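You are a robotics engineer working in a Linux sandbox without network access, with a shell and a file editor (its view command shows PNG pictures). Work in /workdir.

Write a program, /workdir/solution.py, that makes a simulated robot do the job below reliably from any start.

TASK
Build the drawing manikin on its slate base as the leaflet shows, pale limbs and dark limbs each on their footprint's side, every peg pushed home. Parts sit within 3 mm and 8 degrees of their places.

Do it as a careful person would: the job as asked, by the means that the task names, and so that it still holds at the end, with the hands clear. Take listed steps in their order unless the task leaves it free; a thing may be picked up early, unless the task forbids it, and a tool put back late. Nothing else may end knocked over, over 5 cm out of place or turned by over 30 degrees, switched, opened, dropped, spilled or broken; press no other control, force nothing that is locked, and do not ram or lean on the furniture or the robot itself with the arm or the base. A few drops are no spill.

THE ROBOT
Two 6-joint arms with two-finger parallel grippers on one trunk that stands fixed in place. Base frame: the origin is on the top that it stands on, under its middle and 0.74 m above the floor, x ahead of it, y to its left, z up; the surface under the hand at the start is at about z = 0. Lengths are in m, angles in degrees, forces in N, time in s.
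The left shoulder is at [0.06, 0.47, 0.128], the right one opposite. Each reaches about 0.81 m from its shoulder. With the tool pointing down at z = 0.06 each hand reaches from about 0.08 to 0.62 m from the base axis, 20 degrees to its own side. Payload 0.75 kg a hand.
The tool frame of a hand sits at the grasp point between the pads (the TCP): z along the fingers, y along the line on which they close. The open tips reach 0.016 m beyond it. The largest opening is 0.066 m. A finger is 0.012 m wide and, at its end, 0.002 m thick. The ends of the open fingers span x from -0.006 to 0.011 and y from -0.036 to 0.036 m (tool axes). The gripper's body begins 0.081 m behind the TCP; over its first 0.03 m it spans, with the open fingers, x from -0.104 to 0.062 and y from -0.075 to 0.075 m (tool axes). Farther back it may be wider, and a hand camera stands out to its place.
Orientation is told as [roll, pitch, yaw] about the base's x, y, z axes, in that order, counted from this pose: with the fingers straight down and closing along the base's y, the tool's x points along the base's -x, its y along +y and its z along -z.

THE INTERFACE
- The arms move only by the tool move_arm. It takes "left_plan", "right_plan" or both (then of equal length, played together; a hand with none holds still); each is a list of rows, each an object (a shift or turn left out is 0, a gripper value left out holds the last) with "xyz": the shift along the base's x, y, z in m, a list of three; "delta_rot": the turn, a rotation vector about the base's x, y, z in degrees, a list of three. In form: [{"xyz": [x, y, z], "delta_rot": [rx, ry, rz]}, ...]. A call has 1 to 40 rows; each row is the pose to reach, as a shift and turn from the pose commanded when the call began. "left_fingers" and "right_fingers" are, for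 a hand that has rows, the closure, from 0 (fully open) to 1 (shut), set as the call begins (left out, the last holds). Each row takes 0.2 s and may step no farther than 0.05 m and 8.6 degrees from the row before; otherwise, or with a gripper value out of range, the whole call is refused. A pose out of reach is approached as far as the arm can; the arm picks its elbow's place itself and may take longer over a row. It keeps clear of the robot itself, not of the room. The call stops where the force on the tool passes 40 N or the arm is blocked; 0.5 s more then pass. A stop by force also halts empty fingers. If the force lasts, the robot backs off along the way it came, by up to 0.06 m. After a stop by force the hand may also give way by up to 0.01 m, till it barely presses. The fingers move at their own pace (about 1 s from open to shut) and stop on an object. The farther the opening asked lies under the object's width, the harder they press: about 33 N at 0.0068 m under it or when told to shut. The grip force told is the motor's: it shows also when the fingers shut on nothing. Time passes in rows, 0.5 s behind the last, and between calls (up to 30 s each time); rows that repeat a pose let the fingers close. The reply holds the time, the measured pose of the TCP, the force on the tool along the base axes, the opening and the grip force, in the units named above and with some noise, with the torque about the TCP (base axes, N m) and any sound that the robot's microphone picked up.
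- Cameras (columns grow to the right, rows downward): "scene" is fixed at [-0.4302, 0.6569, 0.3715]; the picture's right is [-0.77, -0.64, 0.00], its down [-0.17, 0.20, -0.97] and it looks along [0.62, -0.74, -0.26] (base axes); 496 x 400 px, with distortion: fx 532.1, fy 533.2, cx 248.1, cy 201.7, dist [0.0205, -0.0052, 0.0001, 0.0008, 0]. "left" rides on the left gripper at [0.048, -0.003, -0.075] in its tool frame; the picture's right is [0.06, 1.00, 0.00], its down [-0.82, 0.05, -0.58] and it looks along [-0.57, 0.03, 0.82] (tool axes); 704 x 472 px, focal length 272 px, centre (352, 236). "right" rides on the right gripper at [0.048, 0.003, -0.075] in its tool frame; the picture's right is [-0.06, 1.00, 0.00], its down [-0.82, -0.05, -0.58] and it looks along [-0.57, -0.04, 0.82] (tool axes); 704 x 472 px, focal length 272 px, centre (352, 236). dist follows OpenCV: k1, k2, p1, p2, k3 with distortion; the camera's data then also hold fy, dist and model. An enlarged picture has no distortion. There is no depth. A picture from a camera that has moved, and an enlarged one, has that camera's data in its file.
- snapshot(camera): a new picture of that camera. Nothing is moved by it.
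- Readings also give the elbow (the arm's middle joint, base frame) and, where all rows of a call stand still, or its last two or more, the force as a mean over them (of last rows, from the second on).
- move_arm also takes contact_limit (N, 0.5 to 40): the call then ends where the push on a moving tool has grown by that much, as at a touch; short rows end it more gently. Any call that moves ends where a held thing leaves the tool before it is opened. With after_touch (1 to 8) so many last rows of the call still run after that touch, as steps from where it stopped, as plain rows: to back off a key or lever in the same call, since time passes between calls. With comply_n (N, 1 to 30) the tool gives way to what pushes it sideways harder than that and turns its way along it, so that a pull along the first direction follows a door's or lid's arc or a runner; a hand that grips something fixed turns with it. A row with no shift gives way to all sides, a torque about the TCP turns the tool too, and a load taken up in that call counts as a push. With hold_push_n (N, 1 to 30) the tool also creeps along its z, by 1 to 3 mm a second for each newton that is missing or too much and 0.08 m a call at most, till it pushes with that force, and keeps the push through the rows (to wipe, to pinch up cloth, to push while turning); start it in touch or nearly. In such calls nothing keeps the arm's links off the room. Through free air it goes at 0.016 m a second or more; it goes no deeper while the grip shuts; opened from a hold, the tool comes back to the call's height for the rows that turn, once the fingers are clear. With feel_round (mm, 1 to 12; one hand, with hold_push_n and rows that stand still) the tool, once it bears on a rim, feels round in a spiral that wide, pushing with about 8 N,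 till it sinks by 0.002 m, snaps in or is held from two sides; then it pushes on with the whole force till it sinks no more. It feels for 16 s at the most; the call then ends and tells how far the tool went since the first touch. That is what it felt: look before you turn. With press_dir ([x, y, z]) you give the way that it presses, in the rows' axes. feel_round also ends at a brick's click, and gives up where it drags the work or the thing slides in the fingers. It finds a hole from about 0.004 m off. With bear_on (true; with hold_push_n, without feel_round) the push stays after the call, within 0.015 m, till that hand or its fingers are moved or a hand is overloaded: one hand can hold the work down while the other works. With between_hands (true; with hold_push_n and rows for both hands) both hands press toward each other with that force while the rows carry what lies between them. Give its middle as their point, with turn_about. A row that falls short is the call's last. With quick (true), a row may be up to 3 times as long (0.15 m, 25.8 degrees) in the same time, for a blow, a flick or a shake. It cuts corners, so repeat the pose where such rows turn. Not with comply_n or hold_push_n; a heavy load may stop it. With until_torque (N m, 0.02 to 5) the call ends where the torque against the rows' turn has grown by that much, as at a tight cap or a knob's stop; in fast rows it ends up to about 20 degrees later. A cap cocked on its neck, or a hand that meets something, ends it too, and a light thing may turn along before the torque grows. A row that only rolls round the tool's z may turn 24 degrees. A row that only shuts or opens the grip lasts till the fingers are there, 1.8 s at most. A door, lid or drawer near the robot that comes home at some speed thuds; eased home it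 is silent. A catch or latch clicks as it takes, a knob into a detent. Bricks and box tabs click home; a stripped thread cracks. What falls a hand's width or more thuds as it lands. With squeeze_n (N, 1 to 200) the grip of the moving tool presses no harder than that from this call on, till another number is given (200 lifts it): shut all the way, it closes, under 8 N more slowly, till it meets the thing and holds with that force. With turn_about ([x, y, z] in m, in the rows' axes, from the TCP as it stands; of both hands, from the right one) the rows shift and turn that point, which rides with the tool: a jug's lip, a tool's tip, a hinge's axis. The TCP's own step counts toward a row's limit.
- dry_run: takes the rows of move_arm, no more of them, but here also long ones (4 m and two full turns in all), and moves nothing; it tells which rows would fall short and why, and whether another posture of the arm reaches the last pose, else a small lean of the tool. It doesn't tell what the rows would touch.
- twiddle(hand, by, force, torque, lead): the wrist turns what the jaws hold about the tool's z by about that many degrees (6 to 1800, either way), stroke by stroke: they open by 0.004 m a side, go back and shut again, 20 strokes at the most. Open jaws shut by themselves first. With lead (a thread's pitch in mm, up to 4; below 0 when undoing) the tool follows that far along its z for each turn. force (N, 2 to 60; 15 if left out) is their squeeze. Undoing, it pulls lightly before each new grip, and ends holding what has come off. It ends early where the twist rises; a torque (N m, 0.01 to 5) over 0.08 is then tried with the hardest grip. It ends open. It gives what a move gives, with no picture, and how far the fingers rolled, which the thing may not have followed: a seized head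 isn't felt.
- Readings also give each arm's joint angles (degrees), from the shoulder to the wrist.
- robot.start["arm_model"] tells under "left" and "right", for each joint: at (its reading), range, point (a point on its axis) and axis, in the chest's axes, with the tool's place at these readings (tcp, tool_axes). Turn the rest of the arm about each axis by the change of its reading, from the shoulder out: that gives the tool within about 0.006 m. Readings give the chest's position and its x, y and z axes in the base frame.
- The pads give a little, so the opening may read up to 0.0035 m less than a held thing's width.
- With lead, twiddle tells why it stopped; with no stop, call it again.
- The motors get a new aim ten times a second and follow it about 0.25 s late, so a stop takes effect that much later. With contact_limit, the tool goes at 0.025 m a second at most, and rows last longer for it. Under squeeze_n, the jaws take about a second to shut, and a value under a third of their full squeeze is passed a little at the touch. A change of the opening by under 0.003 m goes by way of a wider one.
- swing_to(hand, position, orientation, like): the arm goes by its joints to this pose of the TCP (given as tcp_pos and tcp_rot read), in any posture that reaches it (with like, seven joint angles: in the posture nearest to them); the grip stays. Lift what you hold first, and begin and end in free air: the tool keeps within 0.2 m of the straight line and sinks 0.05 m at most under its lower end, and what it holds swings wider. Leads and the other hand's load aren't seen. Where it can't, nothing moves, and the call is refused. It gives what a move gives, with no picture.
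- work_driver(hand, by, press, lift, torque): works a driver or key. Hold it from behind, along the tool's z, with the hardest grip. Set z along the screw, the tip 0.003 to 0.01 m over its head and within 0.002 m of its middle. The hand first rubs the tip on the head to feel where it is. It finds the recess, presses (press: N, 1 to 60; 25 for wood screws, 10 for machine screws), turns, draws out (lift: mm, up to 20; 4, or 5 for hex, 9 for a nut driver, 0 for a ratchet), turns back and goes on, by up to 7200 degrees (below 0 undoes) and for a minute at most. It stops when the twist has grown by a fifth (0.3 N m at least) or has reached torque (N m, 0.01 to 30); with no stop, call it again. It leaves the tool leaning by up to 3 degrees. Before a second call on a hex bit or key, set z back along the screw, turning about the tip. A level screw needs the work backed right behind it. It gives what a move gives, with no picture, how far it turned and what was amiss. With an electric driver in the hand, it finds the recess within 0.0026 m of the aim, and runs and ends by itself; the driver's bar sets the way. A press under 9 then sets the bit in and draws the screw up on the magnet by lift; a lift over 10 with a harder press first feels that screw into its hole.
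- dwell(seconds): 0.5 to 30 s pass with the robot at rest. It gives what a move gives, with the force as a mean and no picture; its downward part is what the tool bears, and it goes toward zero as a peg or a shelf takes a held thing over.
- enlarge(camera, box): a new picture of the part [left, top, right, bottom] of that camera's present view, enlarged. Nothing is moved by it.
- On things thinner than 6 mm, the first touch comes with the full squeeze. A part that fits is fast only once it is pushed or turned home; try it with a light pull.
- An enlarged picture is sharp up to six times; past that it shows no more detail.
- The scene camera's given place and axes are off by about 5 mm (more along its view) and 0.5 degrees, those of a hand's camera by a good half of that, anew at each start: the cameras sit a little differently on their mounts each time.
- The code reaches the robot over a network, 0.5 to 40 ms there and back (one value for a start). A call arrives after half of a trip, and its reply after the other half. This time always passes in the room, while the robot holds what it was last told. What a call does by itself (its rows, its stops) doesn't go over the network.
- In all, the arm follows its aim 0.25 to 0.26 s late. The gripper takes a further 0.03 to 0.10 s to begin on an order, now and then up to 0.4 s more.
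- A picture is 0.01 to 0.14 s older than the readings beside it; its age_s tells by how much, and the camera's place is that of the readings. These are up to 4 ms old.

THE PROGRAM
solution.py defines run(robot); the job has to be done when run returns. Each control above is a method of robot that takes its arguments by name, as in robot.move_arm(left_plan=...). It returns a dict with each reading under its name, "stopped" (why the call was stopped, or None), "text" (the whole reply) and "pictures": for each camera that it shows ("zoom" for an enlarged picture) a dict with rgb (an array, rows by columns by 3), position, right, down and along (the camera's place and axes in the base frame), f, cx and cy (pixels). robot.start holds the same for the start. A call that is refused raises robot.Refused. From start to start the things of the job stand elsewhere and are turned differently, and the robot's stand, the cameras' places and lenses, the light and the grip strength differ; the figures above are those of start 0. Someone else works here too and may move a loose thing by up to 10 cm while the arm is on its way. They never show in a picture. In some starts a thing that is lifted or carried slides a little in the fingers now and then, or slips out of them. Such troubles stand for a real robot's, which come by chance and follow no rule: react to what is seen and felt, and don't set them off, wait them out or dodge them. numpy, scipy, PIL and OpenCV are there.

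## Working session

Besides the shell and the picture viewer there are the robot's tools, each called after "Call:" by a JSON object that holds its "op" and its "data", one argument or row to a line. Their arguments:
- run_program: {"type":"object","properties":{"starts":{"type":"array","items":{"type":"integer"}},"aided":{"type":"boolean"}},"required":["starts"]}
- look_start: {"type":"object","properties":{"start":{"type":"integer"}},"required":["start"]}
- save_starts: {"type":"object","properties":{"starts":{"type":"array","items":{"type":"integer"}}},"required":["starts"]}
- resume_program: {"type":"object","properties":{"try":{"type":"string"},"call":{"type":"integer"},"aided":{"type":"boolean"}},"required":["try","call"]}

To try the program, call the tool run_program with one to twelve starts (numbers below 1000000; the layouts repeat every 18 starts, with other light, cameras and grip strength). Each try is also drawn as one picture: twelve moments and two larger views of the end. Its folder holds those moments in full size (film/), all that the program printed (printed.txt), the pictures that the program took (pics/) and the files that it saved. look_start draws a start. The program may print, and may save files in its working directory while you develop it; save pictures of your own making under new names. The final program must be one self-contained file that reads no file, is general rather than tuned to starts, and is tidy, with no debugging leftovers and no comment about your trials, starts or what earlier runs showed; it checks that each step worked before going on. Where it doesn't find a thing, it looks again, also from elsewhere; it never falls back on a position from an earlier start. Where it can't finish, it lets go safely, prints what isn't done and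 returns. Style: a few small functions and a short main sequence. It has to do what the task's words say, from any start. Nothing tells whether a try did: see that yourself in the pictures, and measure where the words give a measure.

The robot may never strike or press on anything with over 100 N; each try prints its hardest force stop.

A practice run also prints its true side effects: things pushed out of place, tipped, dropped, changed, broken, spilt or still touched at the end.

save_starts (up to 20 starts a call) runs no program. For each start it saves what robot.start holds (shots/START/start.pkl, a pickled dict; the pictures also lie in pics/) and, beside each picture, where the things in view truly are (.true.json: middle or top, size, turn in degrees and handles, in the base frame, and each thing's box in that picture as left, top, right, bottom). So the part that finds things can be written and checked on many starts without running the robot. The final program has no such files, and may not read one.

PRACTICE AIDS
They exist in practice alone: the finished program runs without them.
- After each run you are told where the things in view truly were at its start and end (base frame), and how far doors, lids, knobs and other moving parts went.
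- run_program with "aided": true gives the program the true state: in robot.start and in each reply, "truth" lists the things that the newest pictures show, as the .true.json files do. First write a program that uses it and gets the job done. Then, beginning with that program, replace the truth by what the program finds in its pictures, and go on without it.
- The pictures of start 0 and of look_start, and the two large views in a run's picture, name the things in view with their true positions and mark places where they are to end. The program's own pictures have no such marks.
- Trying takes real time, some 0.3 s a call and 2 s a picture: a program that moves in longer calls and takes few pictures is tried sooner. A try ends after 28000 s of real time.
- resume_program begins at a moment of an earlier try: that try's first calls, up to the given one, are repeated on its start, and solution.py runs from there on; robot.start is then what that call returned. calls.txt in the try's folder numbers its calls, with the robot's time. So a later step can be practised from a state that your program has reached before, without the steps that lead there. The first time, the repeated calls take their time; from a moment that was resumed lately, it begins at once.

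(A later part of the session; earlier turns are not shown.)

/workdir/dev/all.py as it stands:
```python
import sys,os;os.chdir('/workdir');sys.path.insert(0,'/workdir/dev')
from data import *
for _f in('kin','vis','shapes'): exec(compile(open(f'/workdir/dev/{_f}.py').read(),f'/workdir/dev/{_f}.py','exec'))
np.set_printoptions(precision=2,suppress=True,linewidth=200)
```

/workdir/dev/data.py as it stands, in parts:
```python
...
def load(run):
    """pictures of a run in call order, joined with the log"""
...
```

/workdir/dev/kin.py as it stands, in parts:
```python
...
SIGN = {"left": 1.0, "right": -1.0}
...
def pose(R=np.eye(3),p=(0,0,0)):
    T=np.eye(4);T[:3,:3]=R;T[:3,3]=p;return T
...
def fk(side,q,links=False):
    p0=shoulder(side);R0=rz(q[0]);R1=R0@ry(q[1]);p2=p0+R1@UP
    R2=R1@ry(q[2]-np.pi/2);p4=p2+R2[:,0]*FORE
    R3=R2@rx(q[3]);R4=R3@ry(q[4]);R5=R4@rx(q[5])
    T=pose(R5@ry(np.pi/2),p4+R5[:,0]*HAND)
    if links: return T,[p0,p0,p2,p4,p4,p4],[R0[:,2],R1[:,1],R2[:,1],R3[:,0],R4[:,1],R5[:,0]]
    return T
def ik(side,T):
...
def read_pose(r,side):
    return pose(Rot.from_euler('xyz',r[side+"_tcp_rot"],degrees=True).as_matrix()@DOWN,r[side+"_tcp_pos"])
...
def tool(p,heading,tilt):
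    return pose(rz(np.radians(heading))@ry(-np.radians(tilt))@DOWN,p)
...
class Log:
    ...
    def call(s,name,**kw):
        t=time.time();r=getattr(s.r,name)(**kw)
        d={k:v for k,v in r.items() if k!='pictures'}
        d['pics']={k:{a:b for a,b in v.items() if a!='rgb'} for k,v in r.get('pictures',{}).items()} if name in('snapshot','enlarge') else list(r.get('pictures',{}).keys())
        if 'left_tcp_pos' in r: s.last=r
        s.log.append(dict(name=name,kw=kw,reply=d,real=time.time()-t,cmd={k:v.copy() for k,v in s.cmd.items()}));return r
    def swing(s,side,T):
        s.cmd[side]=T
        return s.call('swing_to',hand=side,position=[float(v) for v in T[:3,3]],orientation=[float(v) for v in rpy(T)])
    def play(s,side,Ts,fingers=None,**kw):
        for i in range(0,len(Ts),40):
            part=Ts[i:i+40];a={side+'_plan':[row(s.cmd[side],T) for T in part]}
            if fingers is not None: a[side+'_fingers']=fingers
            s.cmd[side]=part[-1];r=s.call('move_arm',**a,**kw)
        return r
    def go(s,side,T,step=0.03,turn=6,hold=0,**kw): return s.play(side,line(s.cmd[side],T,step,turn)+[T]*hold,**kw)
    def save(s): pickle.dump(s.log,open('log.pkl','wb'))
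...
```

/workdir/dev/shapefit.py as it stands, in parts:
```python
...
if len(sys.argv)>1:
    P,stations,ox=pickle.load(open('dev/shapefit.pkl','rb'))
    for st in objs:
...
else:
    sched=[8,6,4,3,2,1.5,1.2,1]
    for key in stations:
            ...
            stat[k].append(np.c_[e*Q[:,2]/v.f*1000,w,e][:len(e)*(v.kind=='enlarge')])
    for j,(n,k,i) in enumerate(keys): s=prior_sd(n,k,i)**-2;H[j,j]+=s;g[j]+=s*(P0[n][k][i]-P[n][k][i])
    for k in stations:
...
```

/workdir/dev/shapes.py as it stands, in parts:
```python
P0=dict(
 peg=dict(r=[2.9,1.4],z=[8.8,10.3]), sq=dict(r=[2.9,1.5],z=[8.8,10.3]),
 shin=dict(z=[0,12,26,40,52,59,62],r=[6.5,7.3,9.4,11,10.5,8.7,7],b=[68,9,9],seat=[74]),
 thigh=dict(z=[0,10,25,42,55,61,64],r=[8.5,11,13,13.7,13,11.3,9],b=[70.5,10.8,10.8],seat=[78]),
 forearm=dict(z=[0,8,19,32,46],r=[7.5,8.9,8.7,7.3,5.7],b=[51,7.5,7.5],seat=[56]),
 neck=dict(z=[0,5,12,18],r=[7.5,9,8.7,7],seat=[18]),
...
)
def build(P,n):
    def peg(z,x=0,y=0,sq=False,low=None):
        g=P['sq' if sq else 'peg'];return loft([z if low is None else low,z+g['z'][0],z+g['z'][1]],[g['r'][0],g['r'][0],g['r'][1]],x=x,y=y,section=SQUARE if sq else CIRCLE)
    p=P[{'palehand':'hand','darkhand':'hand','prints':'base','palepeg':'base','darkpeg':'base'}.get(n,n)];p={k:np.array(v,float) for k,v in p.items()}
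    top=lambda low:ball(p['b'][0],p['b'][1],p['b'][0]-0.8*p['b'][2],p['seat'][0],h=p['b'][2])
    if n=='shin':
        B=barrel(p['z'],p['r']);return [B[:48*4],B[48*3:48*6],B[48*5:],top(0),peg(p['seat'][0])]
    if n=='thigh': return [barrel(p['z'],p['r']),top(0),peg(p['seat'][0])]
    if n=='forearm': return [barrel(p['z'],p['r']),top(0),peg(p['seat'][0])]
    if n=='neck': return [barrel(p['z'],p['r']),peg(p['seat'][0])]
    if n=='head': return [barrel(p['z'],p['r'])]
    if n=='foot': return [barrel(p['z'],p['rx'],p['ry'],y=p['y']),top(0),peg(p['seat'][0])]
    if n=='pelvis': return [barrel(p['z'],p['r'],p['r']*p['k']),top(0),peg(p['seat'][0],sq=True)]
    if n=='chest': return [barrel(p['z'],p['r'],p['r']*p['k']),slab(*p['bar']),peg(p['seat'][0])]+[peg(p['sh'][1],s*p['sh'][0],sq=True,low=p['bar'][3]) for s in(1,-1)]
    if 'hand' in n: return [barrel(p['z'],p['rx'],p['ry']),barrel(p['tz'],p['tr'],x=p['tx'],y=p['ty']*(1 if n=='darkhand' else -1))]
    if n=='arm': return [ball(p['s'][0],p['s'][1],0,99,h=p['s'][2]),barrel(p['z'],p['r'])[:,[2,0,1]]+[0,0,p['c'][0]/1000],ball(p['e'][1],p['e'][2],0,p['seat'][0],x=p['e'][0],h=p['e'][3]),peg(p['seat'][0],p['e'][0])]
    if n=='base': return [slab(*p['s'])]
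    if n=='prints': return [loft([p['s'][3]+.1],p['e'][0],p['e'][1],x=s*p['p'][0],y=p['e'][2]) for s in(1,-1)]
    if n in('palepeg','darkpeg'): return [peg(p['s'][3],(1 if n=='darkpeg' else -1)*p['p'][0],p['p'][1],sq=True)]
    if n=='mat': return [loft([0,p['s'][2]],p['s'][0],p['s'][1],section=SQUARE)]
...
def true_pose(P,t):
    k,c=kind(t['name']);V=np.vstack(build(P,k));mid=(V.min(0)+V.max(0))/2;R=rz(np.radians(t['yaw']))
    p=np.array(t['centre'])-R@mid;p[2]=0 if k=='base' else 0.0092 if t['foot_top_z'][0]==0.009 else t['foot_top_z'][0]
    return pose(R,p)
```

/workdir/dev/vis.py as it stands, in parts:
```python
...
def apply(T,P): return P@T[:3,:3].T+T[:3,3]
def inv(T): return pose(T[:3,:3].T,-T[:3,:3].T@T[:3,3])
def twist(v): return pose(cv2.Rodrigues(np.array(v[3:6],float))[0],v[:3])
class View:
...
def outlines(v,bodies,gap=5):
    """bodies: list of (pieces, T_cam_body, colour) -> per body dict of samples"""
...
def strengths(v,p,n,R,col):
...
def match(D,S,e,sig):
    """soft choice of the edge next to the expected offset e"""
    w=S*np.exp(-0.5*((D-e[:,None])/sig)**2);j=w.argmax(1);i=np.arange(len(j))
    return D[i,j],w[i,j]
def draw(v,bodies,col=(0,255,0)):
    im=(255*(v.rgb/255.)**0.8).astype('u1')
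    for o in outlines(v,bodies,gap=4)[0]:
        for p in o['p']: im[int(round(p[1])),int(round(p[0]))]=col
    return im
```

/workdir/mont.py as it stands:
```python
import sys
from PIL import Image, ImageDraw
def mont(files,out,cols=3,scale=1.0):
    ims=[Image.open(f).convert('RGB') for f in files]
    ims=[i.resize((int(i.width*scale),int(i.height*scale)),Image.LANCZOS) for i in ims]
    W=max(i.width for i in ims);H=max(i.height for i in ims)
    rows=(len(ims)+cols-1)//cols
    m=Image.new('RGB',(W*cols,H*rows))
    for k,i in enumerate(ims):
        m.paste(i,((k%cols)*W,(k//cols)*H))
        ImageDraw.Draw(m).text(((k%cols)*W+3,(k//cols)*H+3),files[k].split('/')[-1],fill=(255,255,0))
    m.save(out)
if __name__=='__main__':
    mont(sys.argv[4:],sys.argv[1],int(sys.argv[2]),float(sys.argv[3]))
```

```bash
cd /workdir; python3 - <<'EOF'
import pickle,re
P=pickle.load(open('dev/shapefit.pkl','rb'))[0]
P={n:{k:[round(float(x),2) for x in v] for k,v in P[n].items()} for n in P}
P['chest'].update(z=[0,14,30,45,53,59,62],r=[15,21,25.8,28,26.5,17,6],ry=[12,15.5,18,19,17.5,12,6]);del P['chest']['k']
P['pelvis'].update(ry=[15.5,18,17.5,15.5,12]);del P['pelvis']['k']
P['base'].update(s=[65,55,0,22,3],top=[19.7]);P['mat']['s']=[110,125,9]
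s=open('dev/shapes.py').read()
s='P0={\n'+''.join(' %r:%r,\n'%i for i in P.items())+'}\n'+s[s.index('def build'):]
s=s.replace("p['r']*p['k']","p['ry']").replace("[peg(p['s'][3],(1 if n=='darkpeg' else -1)*p['p'][0],p['p'][1],sq=True)]","[peg(p['top'][0],(1 if n=='darkpeg' else -1)*p['p'][0],p['p'][1],sq=True,low=p['s'][3])]")
open('dev/shapes.py','w').write(s)
EOF
sed -i 's/0.0092 if/0.009 if/' dev/shapes.py; sed -i 's/sched=\[8,6,4,3,2,1.5,1.2,1\]/sched=[8,6,4,3,3,2,2,1.5,1.5,1.2,1,1]/' dev/shapefit.py
sed -i 's/s=prior_sd(n,k,i)\*\*-2;/s=(prior_sd(n,k,i)*(0.01 if sig>5 else 1))**-2;/' dev/shapefit.py
python3 dev/shapefit.py | tail -35; ls /tmp/ov | grep start4 | head -20 | tr '\n' ' '; python3 mont.py /tmp/a.png 3 0.9 /tmp/ov/006_start9_0{33,53,22,80,32}_zoom.png /tmp/ov/007_start4_008_zoom.png
```

```text
1 rms px 0.37 w 0.65
arm 0.38 px w 0.65 [75.32 23.89 26.02]
base 0.41 px w 0.17 [129.49 109.85  22.19]
chest 0.36 px w 0.64 [105.94  38.08  72.65]
darkhand 0.44 px w 0.62 [26.7  13.25 38.1 ]
darkpeg 0.86 px w 0.11 [6.05 6.05 8.42]
foot 0.31 px w 0.61 [20.14 46.6  36.58]
forearm 0.35 px w 0.78 [17.77 17.77 66.56]
head 0.36 px w 0.81 [32.03 32.03 44.3 ]
mat 0.33 px w 0.18 [219.48 259.23   8.67]
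neck 0.40 px w 0.74 [18.35 18.35 28.59]
palehand 0.39 px w 0.79 [26.7  13.25 38.1 ]
palepeg 0.85 px w 0.12 [6.05 6.05 8.42]
pelvis 0.49 px w 0.60 [59.67 35.59 60.45]
prints 0.22 px w 0.91 [59.25 52.53  0.  ]
shin 0.43 px w 0.75 [22.2  22.2  84.53]
thigh 0.30 px w 0.79 [27.48 27.48 88.52]
peg {'r': [2.97, 1.67], 'z': [9.18, 10.52]}
sq {'r': [3.02, 1.69], 'z': [9.31, 10.55]}
shin {'z': [0.0, 11.91, 25.76, 39.64, 52.42, 58.55, 62.1], 'r': [6.67, 7.66, 9.57, 11.05, 10.64, 9.47, 7.69], 'b': [67.51, 9.16, 9.42], 'seat': [74.01]}
thigh {'z': [0.0, 9.98, 25.11, 41.77, 55.27, 60.72, 64.06], 'r': [8.33, 10.34, 12.41, 13.74, 13.07, 11.72, 9.63], 'b': [70.3, 10.9, 10.98], 'seat': [78.0]}
forearm {'z': [0.0, 8.35, 18.67, 32.14, 45.98], 'r': [7.0, 8.67, 8.7, 7.23, 5.74], 'b': [50.81, 7.43, 7.52], 'seat': [56.04]}
neck {'z': [0.0, 4.72, 12.18, 18.11], 'r': [7.61, 9.13, 8.71, 6.93], 'seat': [18.07]}
head {'z': [0.0, 8.11, 17.74, 28.57, 36.65, 42.19, 44.3], 'r': [7.13, 11.92, 14.87, 16.01, 13.51, 8.21, 0.48]}
foot {'z': [0.0, 2.93, 7.18, 10.64, 14.95], 'rx': [9.52, 10.03, 9.89, 8.95, 7.33], 'ry': [22.4, 23.25, 20.8, 14.65, 6.94], 'y': [-10.18, -9.91, -8.18, -2.96, 0.42], 'b': [20.1, 8.43, 8.6], 'seat': [26.06]}
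pelvis {'z': [0.0, 6.85, 16.04, 24.07, 30.21], 'r': [27.98, 29.84, 28.65, 24.07, 17.18], 'b': [39.17, 15.44, 15.41], 'seat': [49.9], 'ry': [14.36, 17.2, 17.67, 15.74, 12.46]}
chest {'z': [0.0, 13.95, 30.07, 44.95, 52.98, 59.11, 62.69], 'r': [15.94, 22.04, 27.31, 28.37, 27.22, 18.45, 6.07], 'bar': [52.97, 7.02, 32.12, 40.08, 3.12], 'sh': [42.97, 44.76], 'seat': [62.13], 'ry': [12.24, 15.58, 18.88, 18.31, 16.41, 11.99, 6.05]}
hand {'z': [0.0, 8.33, 17.6, 28.16, 34.7, 38.1], 'rx': [6.05, 9.67, 10.92, 10.03, 6.81, 2.94], 'ry': [6.07, 6.62, 5.93, 4.31, 3.13, 1.89], 'tz': [9.04, 16.06, 23.0], 'tr': [3.24, 2.63, 2.03], 'tx': [6.24, 12.07, 13.59], 'ty': [0.07, 0.06, -0.06]}
arm {'s': [9.03, 11.95, 12.04], 'e': [53.95, 8.97, 9.43, 9.56], 'z': [9.0, 16.26, 25.68, 37.17, 46.94], 'r': [7.2, 8.64, 8.93, 7.98, 6.17], 'c': [8.95], 'seat': [15.48]}
base {'s': [64.75, 54.93, 0.0, 22.19, 3.25], 'p': [17.02, 6.81], 'e': [12.6, 26.26, -9.97], 'top': [20.06]}
mat {'s': [109.74, 129.61, 8.67]}
9 [array([ 0.01, -5.03]), array([-0.65, -5.72])] [-6.87  0.88  0.35]
2 [array([-0.07, -4.3 ]), array([ 0.21, -5.11])] [-1.41  1.04  2.41]
4 [array([-0.55, -3.97]), array([ 0.22, -1.47])] [-1.76  0.08 -5.28]
8 [array([ 0.11, -4.29]), array([ 0.27, -4.87])] [ 0.31 -0.85 -7.77]
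007_start4_001_zoom.png 007_start4_002_zoom.png 007_start4_003_zoom.png 007_start4_004_zoom.png 007_start4_005_zoom.png 007_start4_006_zoom.png 007_start4_007_zoom.png 007_start4_008_zoom.png 007_start4_009_zoom.png 007_start4_010_zoom.png 007_start4_011_zoom.png 007_start4_012_zoom.png 007_start4_013_zoom.png 007_start4_014_zoom.png 007_start4_015_zoom.png 007_start4_016_zoom.png 
```

View /tmp/a.png

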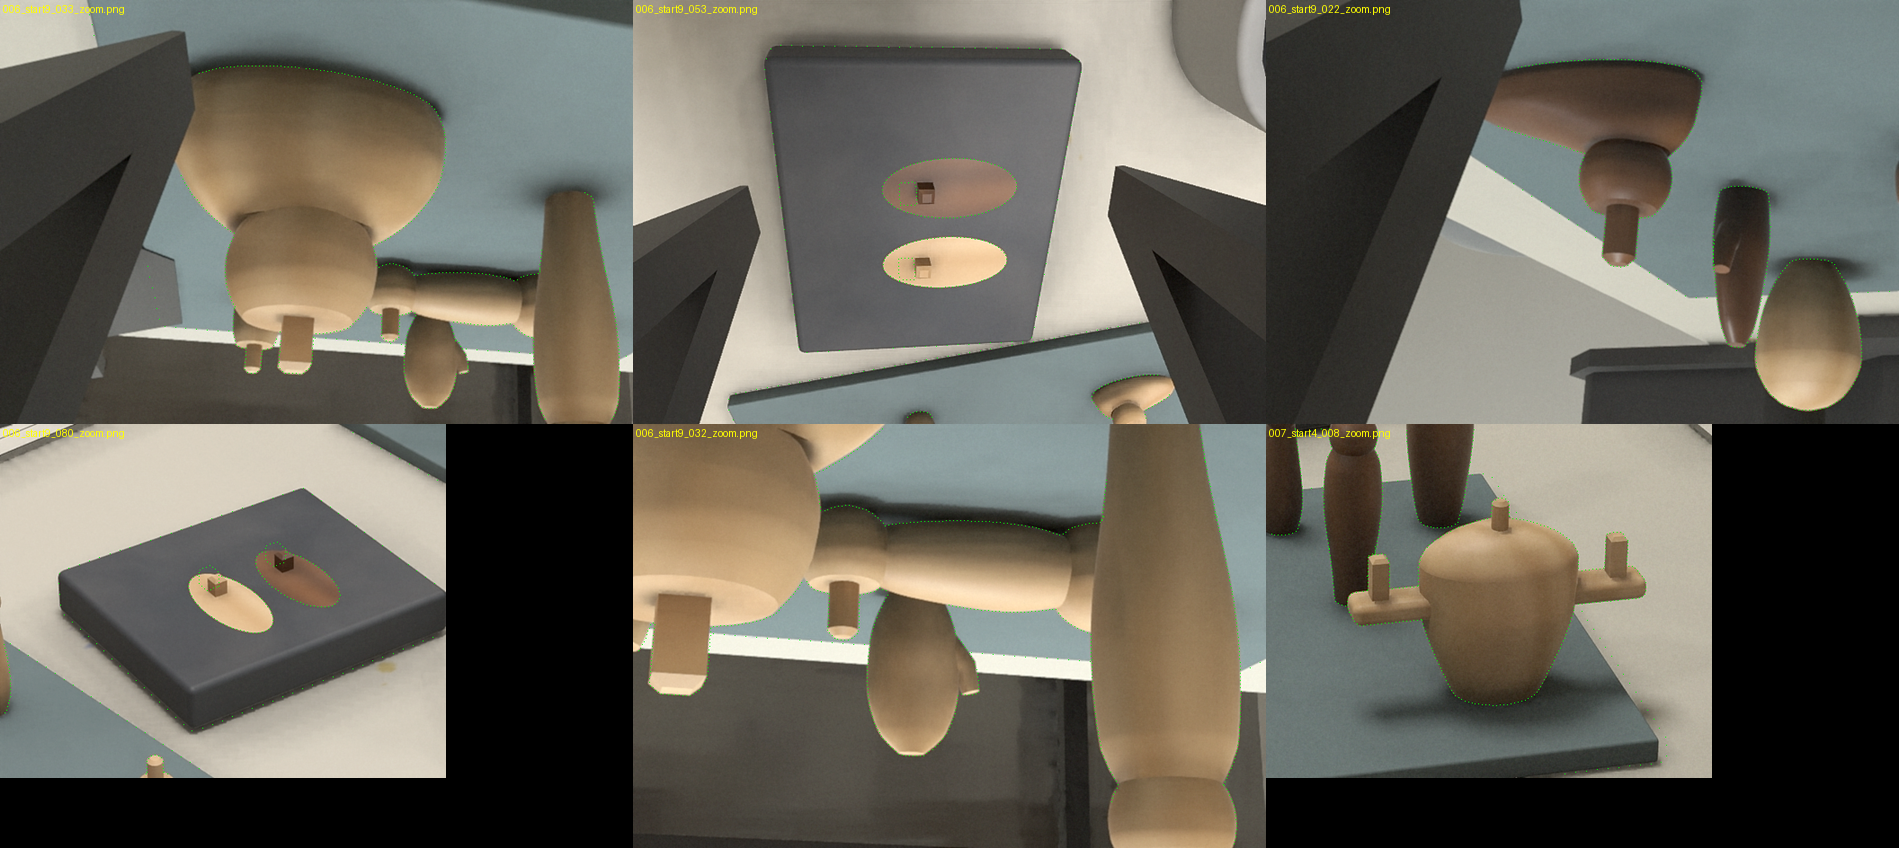

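```bash
cd /workdir; python3 - <<'EOF'
import pickle,re
P,st,ob=pickle.load(open('dev/shapefit.pkl','rb'))
P['base']['p']=[17,0];P['hand']['ty']=[0,0,0]
pickle.dump((P,st,ob),open('dev/shapefit.pkl','wb'))
P={n:{k:[round(float(x),2) for x in v] for k,v in P[n].items()} for n in P}
s=open('dev/shapes.py').read()
s='P0={\n'+''.join(' %r:%r,\n'%i for i in P.items())+'}\n'+s[s.index('def build'):]
open('dev/shapes.py','w').write(s)
EOF
python3 dev/shapefit.py [2,1.5,1,1] | grep -E "^(base|mat|..*peg)"
cat > dev/kinfit.py <<'EOF'
from all import *
from scipy.optimize import least_squares
C=pickle.load(open('dev/cams.pkl','rb'))
def gravity(side,q):
    T,pts,ax=fk(side,q,True);e,w=pts[2],pts[3];z=T[:3,2]
    ms=[(0.79,pts[0]+0.7*(e-pts[0]),1),(0.32,e+0.35*(w-e),2),(0.41,e+0.84*(w-e),3),(0.12,w+0.046*z,4),(0.65,w+0.105*z,5)]
    return np.array([sum(np.cross(c-pts[j],[0,0,-9.81*m])@ax[j] for m,c,k in ms if k>=j) for j in range(6)])
def err(A,B): return np.r_[(A[:3,3]-B[:3,3])*1000,Rot.from_matrix(A[:3,:3]@B[:3,:3].T).as_rotvec(degrees=True)]
if __name__=='__main__':
  for side in SIGN:
    cs=[c for c in C if c['cam']==side]
    Ms=[inv(read_pose(c['last'],side))@c['T'] for c in cs];M=pose(Rot.from_matrix([m[:3,:3] for m in Ms]).mean().as_matrix(),np.mean([m[:3,3] for m in Ms],0))
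    print(side,'mount scatter',np.std([err(m,M) for m in Ms],0))
    qs=[ik(side,c['T']@inv(M)) for c in cs];G=[gravity(side,q) for q in qs]
    for mode in(0,1):
        def res(x): return np.array([err(fk(side,q+np.radians(x[:6]+mode*x[12:18]*g))@M@twist(np.r_[x[6:9]/1000,np.radians(x[9:12])])@inv(M),c['true']@inv(M)) for q,g,c in zip(qs,G,cs)])
        r=least_squares(lambda x:np.r_[(res(x)/[.3,.3,.3,.1,.1,.1]).ravel(),x/np.r_[[5]*6,[3]*3,[.4]*3,[1]*6]],np.zeros(18),loss='soft_l1')
        print(r.x,np.median(np.abs(res(r.x)),0))
    print(np.c_[res(r.x),G])
EOF
python3 dev/kinfit.py
```

```text
base 0.41 px w 0.17 [129.46 109.84  22.19]
darkpeg 0.36 px w 0.81 [6.02 6.02 7.91]
mat 0.32 px w 0.18 [219.52 259.26   8.63]
palepeg 0.29 px w 0.81 [6.02 6.02 7.91]
base {'s': [64.73, 54.92, 0.0, 22.19, 3.26], 'p': [17.02, 0.04], 'e': [12.6, 26.26, -9.97], 'top': [19.57]}
mat {'s': [109.76, 129.63, 8.63]}
left mount scatter [0.42 0.15 0.22 0.02 0.02 0.03]
[-0.28 -0.57  0.36 -0.95 -1.88 -0.55 -6.22  1.62 -1.5   0.26  0.27  0.23  0.    0.    0.    0.    0.    0.  ] [0.71 0.37 0.59 0.07 0.07 0.05]
[-0.36 -1.05  1.28 -1.13 -1.75 -0.62 -5.52  1.76 -0.85  0.22  0.47  0.34 -0.    0.08 -0.25  2.34 -0.01  0.  ] [0.39 0.55 0.28 0.08 0.04 0.06]
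[[ 0.13  0.46 -0.1  -0.05 -0.01 -0.08  0.    3.16  3.36 -0.07 -0.24  0.  ]
 [-0.35 -0.63  0.23  0.07 -0.02  0.06  0.    5.06  3.43 -0.   -0.02  0.  ]
 [-0.69  0.83  0.33  0.19  0.01 -0.11  0.    6.39  3.3   0.2   0.17  0.  ]
 [ 0.2  -0.12  0.63  0.    0.28  0.02  0.    5.37  2.61  0.17 -0.38  0.  ]
 [ 0.66 -1.19  0.34  0.03  0.   -0.04  0.    2.68  3.59  0.   -0.01  0.  ]
 [ 0.43  0.7  -0.92 -0.13  0.06 -0.13  0.    2.43  3.34 -0.09 -0.23  0.  ]
 [ 0.98  1.64 -0.23 -0.34 -0.15 -0.01  0.    2.52  3.45  0.12 -0.04 -0.  ]
 [-0.26 -0.09 -0.42  0.04  0.    0.07  0.    5.05  3.43  0.   -0.01  0.  ]
 [ 0.06 -0.19 -0.02  0.08  0.11  0.12  0.    4.77  3.37  0.1   0.29 -0.  ]
 [ 0.49  0.05 -0.09 -0.21  0.07 -0.05  0.    3.8   4.02  0.17  0.42  0.  ]]
right mount scatter [0.28 0.1  0.15 0.03 0.04 0.03]
[-2.78 -0.73  0.06  6.81  1.19  0.25 -0.62 -5.01 -4.03 -0.35 -0.02  0.    0.    0.    0.    0.    0.    0.  ] [0.89 0.21 0.81 0.05 0.14 0.05]
[-2.84 -0.61  1.61  6.75  1.07  0.15 -0.32 -4.9  -4.44 -0.21  0.06  0.05 -0.   -0.01 -0.44 -1.98  0.51  0.  ] [1.12 0.29 0.45 0.06 0.07 0.08]
[[-2.01  0.36  0.39 -0.05 -0.01 -0.12  0.    4.59  3.35  0.06 -0.25 -0.  ]
 [ 0.61  0.1   0.59  0.12 -0.04  0.07  0.    7.57  3.57  0.   -0.02  0.  ]
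 [ 1.98  0.26 -0.2   0.07  0.06  0.02  0.    8.68  3.78 -0.2   0.29 -0.  ]
 [-1.44  0.31 -0.05 -0.04 -0.15 -0.27  0.    5.94  2.76 -0.22 -0.35  0.  ]
 [-3.61  0.72  0.33  0.07 -0.18 -0.01  0.    4.12  3.59  0.   -0.02 -0.  ]
 [-2.41 -0.32  0.25 -0.14 -0.02 -0.11  0.    3.86  3.33  0.07 -0.24 -0.  ]
 [-0.79  0.19 -0.64 -0.31  0.02 -0.05  0.    3.82  3.45 -0.12 -0.02 -0.  ]
 [ 0.65  0.06  0.54  0.01  0.08  0.1   0.    7.56  3.58 -0.   -0.01 -0.  ]
 [ 0.62 -0.46 -1.21 -0.05 -0.14  0.02  0.    7.2   3.63 -0.07  0.31 -0.  ]
 [-0.33  0.01 -0.52  0.03 -0.2   0.19  0.    6.41  4.06 -0.12  0.45 -0.  ]]
```

```bash
cd /workdir
cat > dev/e5.py <<'EOF'
def run(robot):
    L=Log(robot)
    for side,s in SIGN.items():
        L.swing(side,tool([0.42,0.42*s,0.2],0,20))
        for f in (0,0.3,0.6,0.85,1):
            L.play(side,[L.cmd[side]]*4,fingers=f)
            L.call('snapshot',camera=side)
            L.call('enlarge',camera=side,box=[235,140,470,297])
    L.save()
EOF
cat dev/kin.py dev/e5.py > solution.py
```

```text
(no output)
```

Call:
{"op": "run_program", "data": {
  "starts": [9],
  "aided": true
}}

```text
start 9: the program ran to its end; ended at 19 s after 32 calls; force stops 0; side effects: none; picture: runs/008_start9/film.png
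truly, at the start (base frame, m): manikin base middle [0.154, 0.066, 0.015], turned -99.0 degrees; pale manikin upper arm middle [0.116, 0.267, 0.022], turned 90.0 degrees; pale manikin forearm middle [0.171, 0.193, 0.042], turned -90.0 degrees; pale manikin hand middle [0.061, 0.265, 0.028], turned -90.0 degrees; dark manikin upper arm middle [0.107, -0.186, 0.022], turned -93.0 degrees; dark manikin forearm middle [0.166, -0.116, 0.042], turned -93.0 degrees; dark manikin hand middle [0.052, -0.181, 0.028], turned 87.0 degrees; manikin pelvis middle [0.221, 0.333, 0.039], turned -90.0 degrees; pale manikin foot middle [0.051, 0.198, 0.027], turned -90.0 degrees; pale manikin shin middle [0.186, 0.258, 0.051], turned -90.0 degrees; pale manikin thigh middle [0.236, 0.198, 0.053], turned -90.0 degrees; dark manikin foot middle [0.045, -0.114, 0.027], turned -93.0 degrees; dark manikin shin middle [0.177, -0.181, 0.051], turned -93.0 degrees; dark manikin thigh middle [0.23, -0.124, 0.053], turned -93.0 degrees; manikin chest middle [0.208, -0.258, 0.045], turned -3.0 degrees; manikin neck middle [0.061, 0.338, 0.023], turned -90.0 degrees
truly, at the end (base frame, m): manikin base middle [0.154, 0.066, 0.015], turned -99.0 degrees; pale manikin upper arm middle [0.116, 0.267, 0.022], turned 90.0 degrees; pale manikin forearm middle [0.171, 0.193, 0.042], turned -90.0 degrees; pale manikin hand middle [0.061, 0.265, 0.028], turned -90.0 degrees; dark manikin upper arm middle [0.107, -0.186, 0.022], turned -93.0 degrees; dark manikin forearm middle [0.166, -0.116, 0.042], turned -93.0 degrees; dark manikin hand middle [0.052, -0.181, 0.028], turned 87.0 degrees; manikin pelvis middle [0.221, 0.333, 0.039], turned -90.0 degrees; pale manikin foot middle [0.051, 0.198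, 0.027], turned -90.0 degrees; pale manikin shin middle [0.186, 0.258, 0.051], turned -90.0 degrees; pale manikin thigh middle [0.236, 0.198, 0.053], turned -90.0 degrees; dark manikin foot middle [0.045, -0.114, 0.027], turned -93.0 degrees; dark manikin shin middle [0.177, -0.181, 0.051], turned -93.0 degrees; dark manikin thigh middle [0.23, -0.124, 0.053], turned -93.0 degrees; manikin chest middle [0.208, -0.258, 0.045], turned -3.0 degrees; manikin neck middle [0.061, 0.338, 0.023], turned -90.0 degrees
```

```bash
cd /workdir; rm /tmp/a.png; ls runs | tail -1; cd dev; python3 - <<'EOF'
from all import *
p,_=load(sorted(glob.glob('runs/*'))[-1])
print([(c['last'][c['cam']+'_width'],c['last'][c['cam']+'_grip_force']) for c in p[::2]])
def g(c):
    im=(255*np.clip(c['rgb']/140.,0,1)**0.7).astype('u1')
    for x in range(0,704,50):
        for y in range(0,472,50): cv2.drawMarker(im,(x,y),(255,0,0),0,5 if x%100 or y%100 else 11)
    return im
cv2.imwrite('/tmp/a.png',np.vstack([np.hstack([g(p[10]),g(p[11])]),np.hstack([g(p[14]),g(p[19])])])[:,:,::-1])
for s in range(18):
    d=pickle.load(open(f'shots/{s}/start.pkl','rb'));print(s,[(c['rgb'].shape[:2],c['f'],'dist' in c) for c in d['pictures'].values()],end=' ')
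EOF
```

```text
008_start9
[(0.066, 0.1), (0.046, 0.0), (0.026, 0.1), (0.01, 0.0), (0.0, 25.7), (0.066, 0.0), (0.046, 0.0), (0.026, 0.1), (0.01, 0.0), (0.0, 25.5)]
0 [((400, 496), 532.1, True), ((472, 704), 271.6, False), ((472, 704), 271.6, False)] 1 [((400, 496), 532.1, True), ((472, 704), 271.6, False), ((472, 704), 271.6, False)] 2 [((400, 496), 532.1, True), ((472, 704), 271.6, False), ((472, 704), 271.6, False)] 3 [((400, 496), 532.1, True), ((472, 704), 271.6, False), ((472, 704), 271.6, False)] 4 [((400, 496), 518.3, True), ((472, 704), 271.6, False), ((472, 704), 271.6, False)] 5 [((400, 496), 377.7, True), ((472, 704), 271.6, False), ((472, 704), 271.6, False)] 6 [((400, 496), 532.1, True), ((472, 704), 271.6, False), ((472, 704), 271.6, False)] 7 [((400, 496), 532.1, True), ((472, 704), 271.6, False), ((472, 704), 271.6, False)] 8 [((400, 496), 442.7, True), ((472, 704), 271.6, False), ((472, 704), 271.6, False)] 9 [((400, 496), 532.1, True), ((472, 704), 271.6, False), ((472, 704), 271.6, False)] 10 [((400, 496), 532.1, True), ((472, 704), 271.6, False), ((472, 704), 271.6, False)] 11 [((400, 496), 532.1, True), ((472, 704), 271.6, False), ((472, 704), 271.6, False)] 12 [((400, 496), 370.6, True), ((472, 704), 271.6, False), ((472, 704), 271.6, False)] 13 [((400, 496), 532.1, True), ((472, 704), 271.6, False), ((472, 704), 271.6, False)] 14 [((400, 496), 443.2, True), ((472, 704), 271.6, False), ((472, 704), 271.6, False)] 15 [((400, 496), 532.1, True), ((472, 704), 271.6, False), ((472, 704), 271.6, False)] 16 [((400, 496), 532.1, True), ((472, 704), 271.6, False), ((472, 704), 271.6, False)] 17 [((400, 496), 532.1, True), ((472, 704), 271.6, False), ((472, 704), 271.6, False)] 
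```

View /tmp/a.png

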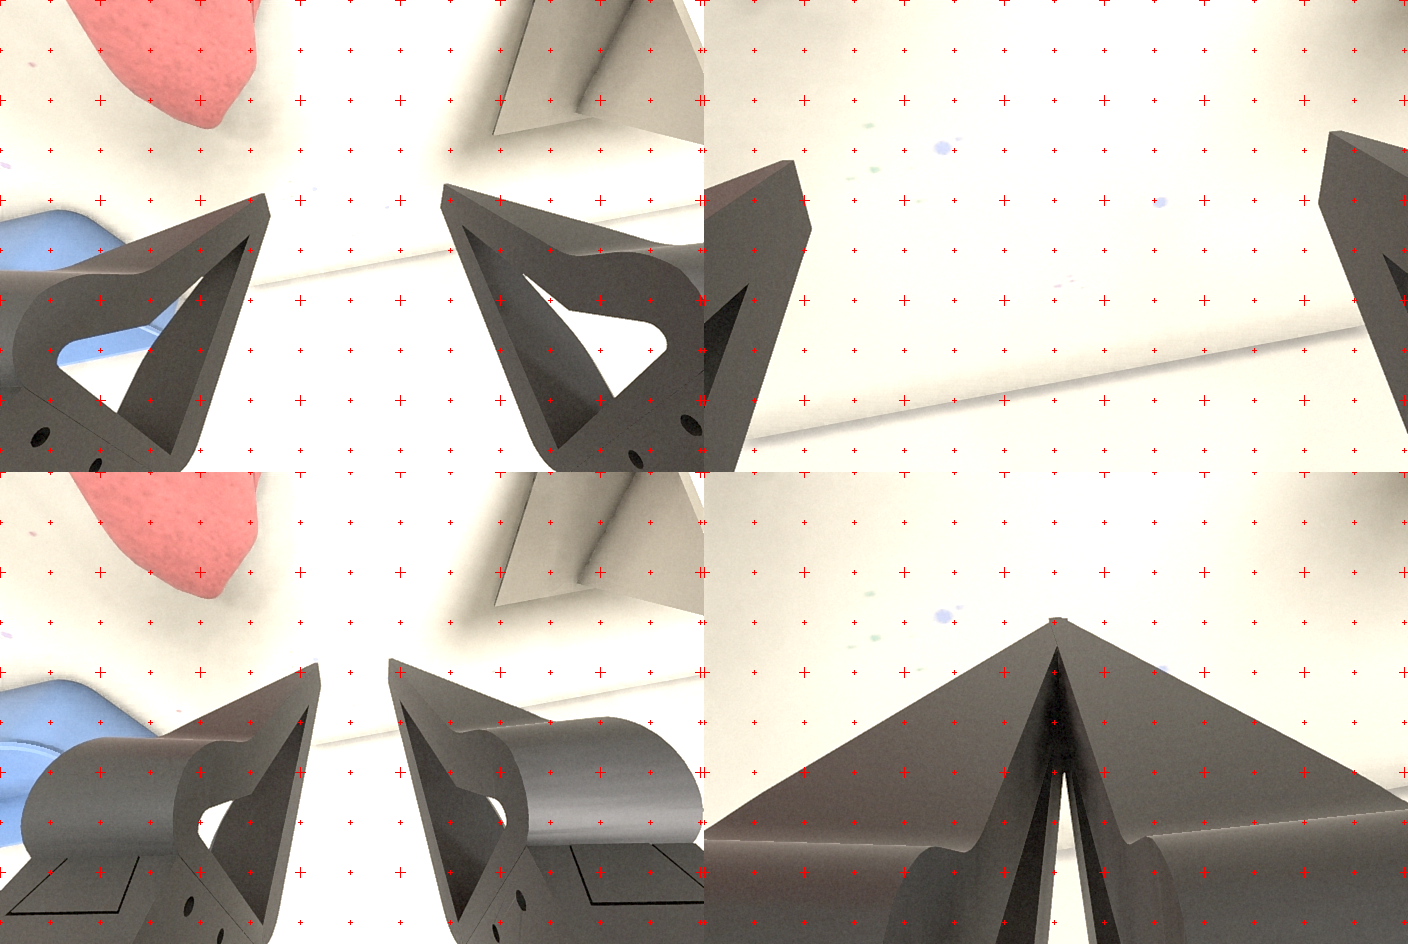

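```bash
cd /workdir; rm /tmp/a.png; cat > dev/fingerfit.py <<'EOF'
from all import *
from scipy.optimize import least_squares
p,_=load('runs/008_start9')
def mount(side):
    s=SIGN[side];al=np.array([-0.5737,0.0345*s,0.8183]);r=np.array([0.0602*s,0.9982,0]);R=np.stack([r,np.cross(al,r),al],1)
    return pose(Rot.from_matrix(R).as_matrix(),[0.048,-0.003*s,-0.075])
v=View(p[10]);M=mount('right')@twist([-.0005,-.0045,-.004,0,0,0])
def tri(obs):
    f=lambda x:np.concatenate([v.px(apply(inv(M),np.array([x[0],s*(x[1]+w/2),x[2]])/1000))-uv for w,s,uv in obs])
    r=least_squares(f,[0,0,0]);print(r.x,r.fun);return r.x
A=tri([(66,-1,(264,193.5)),(66,1,(444,183.5)),(26,-1,(318,190)),(26,1,(389,186))])
B=tri([(66,-1,(270.5,216)),(66,1,(440.5,208)),(26,-1,(321,213)),(26,1,(388,210))])
D=tri([(66,-1,(60,270)),(66,1,(666,244)),(26,-1,(160,262)),(26,1,(550,249))])
E=tri([(66,-1,(145,273)),(66,1,(570,255)),(26,-1,(247,268)),(26,1,(460,260))])
K=tri([(66,-1,(13,360)),(66,1,(715,335)),(26,-1,(173,350)),(26,1,(528,335))])
K2=tri([(26,-1,(20,355)),(26,1,(703,335))])
F=np.array([A,B,A+[0,1.2,0],B+[0,1.2,0],[-6,0,-48],D,E])
def finger(F,w): 
    return [(F+[0,w/2,0])*[1,s,1]/1000 for s in(1,-1)]
views=[]
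for c in p:
    v=View(c);v.wd=c['last'][c['cam']+'_width']*1000;v.key=(9,c['cam'])
    if v.wd>5: views.append(v)
for s in range(18):
    d=pickle.load(open(f'shots/{s}/start.pkl','rb'))
    for side in SIGN: v=View(d['pictures'][side]);v.wd=66;v.key=(s,side);views.append(v)
X={v.key:np.zeros(6) for v in views}
def samples(v,x):
    T=inv(mount(v.key[1])@twist(x));out=[]
    for o in outlines(v,[(finger(F,v.wd),T,'black')])[0]:
        ok=((o['X'][:,2]>-0.018)|(o['X'][:,0]<0)&(o['X'][:,2]>-0.042))&~((o['i0']>=4)&(o['i1']>=4))
        out.append({k:(a[ok] if k not in'bk' else a) for k,a in o.items()})
    return T,out
rng=np.random.default_rng(0)
for v in views[-36:]:
    T,O=samples(v,np.zeros(6));Xs=np.vstack([o['X'] for o in O]);n=np.vstack([o['n'] for o in O]);p0=np.vstack([o['p'] for o in O])
    Dd,W=strengths(v,p0,n,60,'black');W=gaussian_filter1d(maximum_filter1d(W,7,axis=1),2,axis=1)
    cand=np.c_[rng.normal(size=(4000,3))*.004,np.zeros((4000,3))]
    sc=[W[np.arange(len(n)),np.clip(np.round(((v.px(apply(inv(mount(v.key[1])@twist(x)),Xs))-p0)*n).sum(1)*2+120).astype(int),0,240)].mean() for x in cand]
    X[v.key]=cand[np.argmax(sc)]
idx={k:F.size+6*i for i,k in enumerate(X)};N=F.size+6*len(X);F0=F.copy()
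for sig in(8,6,4,3,2,1.5,1,1,1):
    H=np.zeros((N,N));g=np.zeros(N);st=[]
    for v in views:
        T,O=samples(v,X[v.key])
        for o in O:
            if not len(o['p']): continue
            Dd,W=strengths(v,o['p'],o['n'],int(3*sig+1),'black');e,w=match(Dd,W,np.zeros(len(W)),sig)
            Q=apply(T,o['X']);G=np.c_[o['n'],-(o['n']*Q[:,:2]).sum(1)/Q[:,2]]*v.f/Q[:,2:];Gl=G@T[:3,:3]*[1,1-2*o['k'],1]/1000
            J=np.zeros((len(e),N));J[:,idx[v.key]:idx[v.key]+6]=np.c_[-G,-np.cross(Q,G)]
            for a in range(3): J[np.arange(len(e)),o['i0']*3+a]+=Gl[:,a]*(1-o['a']);J[np.arange(len(e)),o['i1']*3+a]+=Gl[:,a]*o['a']
            H+=J.T@(J*w[:,None])/sig**2;g+=J.T@(w*e)/sig**2;st.append(np.c_[e,w])
    s=np.r_[[1/25.]*F.size,np.tile(np.r_[[.003]*3,[.005]*3]**-2.,len(X))];H+=np.diag(s);g-=s*np.r_[(F-F0).ravel(),np.concatenate(list(X.values()))]
    d=np.linalg.solve(H,g);F=F+d[:F.size].reshape(-1,3)
    for k in X: X[k]=X[k]+d[idx[k]:idx[k]+6]
    st=np.vstack(st);print(sig,np.sqrt(np.average(st[:,0]**2,weights=st[:,1])),st[:,1].mean())
print(F);a=np.array(list(X.values()))*np.r_[[1000]*3,[57.3]*3];print(a[:2],a.mean(0),a.std(0),np.abs(a).max(0),a[::2].mean(0),a[1::2].mean(0),sep='\n')
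cv2.imwrite('/tmp/a.png',np.hstack([draw(v,[(finger(F,v.wd),inv(mount(v.key[1])@twist(X[v.key])),'black')],(255,0,0)) for v in(views[4],views[-3])])[:,:,::-1])
EOF
python3 dev/fingerfit.py
```

```text
[10.01  0.58 17.8 ] [-1.46 -0.21 -2.64 -0.11 -3.06  0.39 -1.74  0.38]
[-0.13  0.52 17.78] [-1.55  0.25 -2.63 -0.59 -2.42  0.65 -1.28  0.09]
[ 21.33  24.11 -36.04] [-3.76  0.44 -5.43 -1.75 -4.5   3.81 -2.14 -1.5 ]
[ 19.43   7.85 -36.02] [-3.26  0.8  -5.41 -0.52 -5.91  1.26 -3.19 -0.6 ]
[ 25.25   8.08 -57.05] [-5.51 -2.57 -7.51 -2.32 -6.34  1.8  -2.67  4.12]
[ 18.23  36.78 -52.52] [ 0.08  2.16 -0.07 -1.98]
8 2.747615857957777 0.882985924844827
6 1.171923475174828 0.940392920171908
4 0.4007097289920293 0.9547423930418643
3 0.3203241997040584 0.953590277062018
2 0.2767751912684348 0.9492045651323703
1.5 0.24017886453678733 0.9453584789030657
1 0.20956782266147334 0.9347999831166743
1 0.19657249198162077 0.9376375614535202
1 0.195329343038552 0.937817040798274
[[  8.84  -0.02  16.44]
 [ -0.98  -0.13  16.18]
 [  8.62   1.59  17.09]
 [ -0.13   1.72  17.78]
 [-22.17   5.83 -41.46]
 [ 19.08  25.22 -35.99]
 [ 19.43   7.85 -36.02]]
[[-2.93  1.59 -1.68  0.18  0.38  0.08]
 [-0.41 -3.12 -2.78 -0.11 -0.32 -0.22]]
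[-0.42 -0.19 -0.17 -0.01  0.01 -0.05]
[1.94 1.64 2.51 0.12 0.32 0.26]
[6.48 4.66 6.02 0.23 1.3  1.31]
[-0.82 -0.01  0.03  0.    0.24 -0.05]
[-0.01 -0.37 -0.36 -0.02 -0.22 -0.05]
```

```bash
cd /workdir
cat > dev/e6.py <<'EOF'
def run(robot):
    L=Log(robot)
    side='right'
    L.swing(side,tool([0.16,0.07,0.16],80,25))
    L.go(side,tool([0.16,0.07,0.085],80,25))
    q0=ik(side,L.cmd[side])
    L.call('snapshot',camera=side)
    for j in range(6):
        for d in [1,1.2,1.4,1.6,1.4,1.2,1.0,0.7,0.4,0.2,0]:
            q=q0.copy();q[j]+=np.radians(d)
            L.play(side,[fk(side,q)])
            L.call('dwell',seconds=0.5);L.call('dwell',seconds=0.5)
            L.call('enlarge',camera=side,box=[176,0,528,236])
    L.save()
EOF
cat dev/kin.py dev/e6.py > solution.py
```

```text
(no output)
```

Call:
{"op": "run_program", "data": {
  "starts": [9],
  "aided": true
}}

```text
start 9: the program ran to its end; ended at 184 s after 267 calls; force stops 0; side effects: none; picture: runs/009_start9/film.png
truly, at the start (base frame, m): manikin base middle [0.154, 0.066, 0.015], turned -99.0 degrees; pale manikin upper arm middle [0.116, 0.267, 0.022], turned 90.0 degrees; pale manikin forearm middle [0.171, 0.193, 0.042], turned -90.0 degrees; pale manikin hand middle [0.061, 0.265, 0.028], turned -90.0 degrees; dark manikin upper arm middle [0.107, -0.186, 0.022], turned -93.0 degrees; dark manikin forearm middle [0.166, -0.116, 0.042], turned -93.0 degrees; dark manikin hand middle [0.052, -0.181, 0.028], turned 87.0 degrees; manikin pelvis middle [0.221, 0.333, 0.039], turned -90.0 degrees; pale manikin foot middle [0.051, 0.198, 0.027], turned -90.0 degrees; pale manikin shin middle [0.186, 0.258, 0.051], turned -90.0 degrees; pale manikin thigh middle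 [0.236, 0.198, 0.053], turned -90.0 degrees; dark manikin foot middle [0.045, -0.114, 0.027], turned -93.0 degrees; dark manikin shin middle [0.177, -0.181, 0.051], turned -93.0 degrees; dark manikin thigh middle [0.23, -0.124, 0.053], turned -93.0 degrees; manikin chest middle [0.208, -0.258, 0.045], turned -3.0 degrees; manikin neck middle [0.061, 0.338, 0.023], turned -90.0 degrees
truly, at the end (base frame, m): manikin base middle [0.154, 0.066, 0.015], turned -99.0 degrees; pale manikin upper arm middle [0.116, 0.267, 0.022], turned 90.0 degrees; pale manikin forearm middle [0.171, 0.193, 0.042], turned -90.0 degrees; pale manikin hand middle [0.061, 0.265, 0.028], turned -90.0 degrees; dark manikin upper arm middle [0.107, -0.186, 0.022], turned -93.0 degrees; dark manikin forearm middle [0.166, -0.116, 0.042], turned -93.0 degrees; dark manikin hand middle [0.052, -0.181, 0.028], turned 87.0 degrees; manikin pelvis middle [0.221, 0.333, 0.039], turned -90.0 degrees; pale manikin foot middle [0.051, 0.198, 0.027], turned -90.0 degrees; pale manikin shin middle [0.186, 0.258, 0.051], turned -90.0 degrees; pale manikin thigh middle [0.236, 0.198, 0.053], turned -90.0 degrees; dark manikin foot middle [0.045, -0.114, 0.027], turned -93.0 degrees; dark manikin shin middle [0.177, -0.181, 0.051], turned -93.0 degrees; dark manikin thigh middle [0.23, -0.124, 0.053], turned -93.0 degrees; manikin chest middle [0.208, -0.258, 0.045], turned -3.0 degrees; manikin neck middle [0.061, 0.338, 0.023], turned -90.0 degrees
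```

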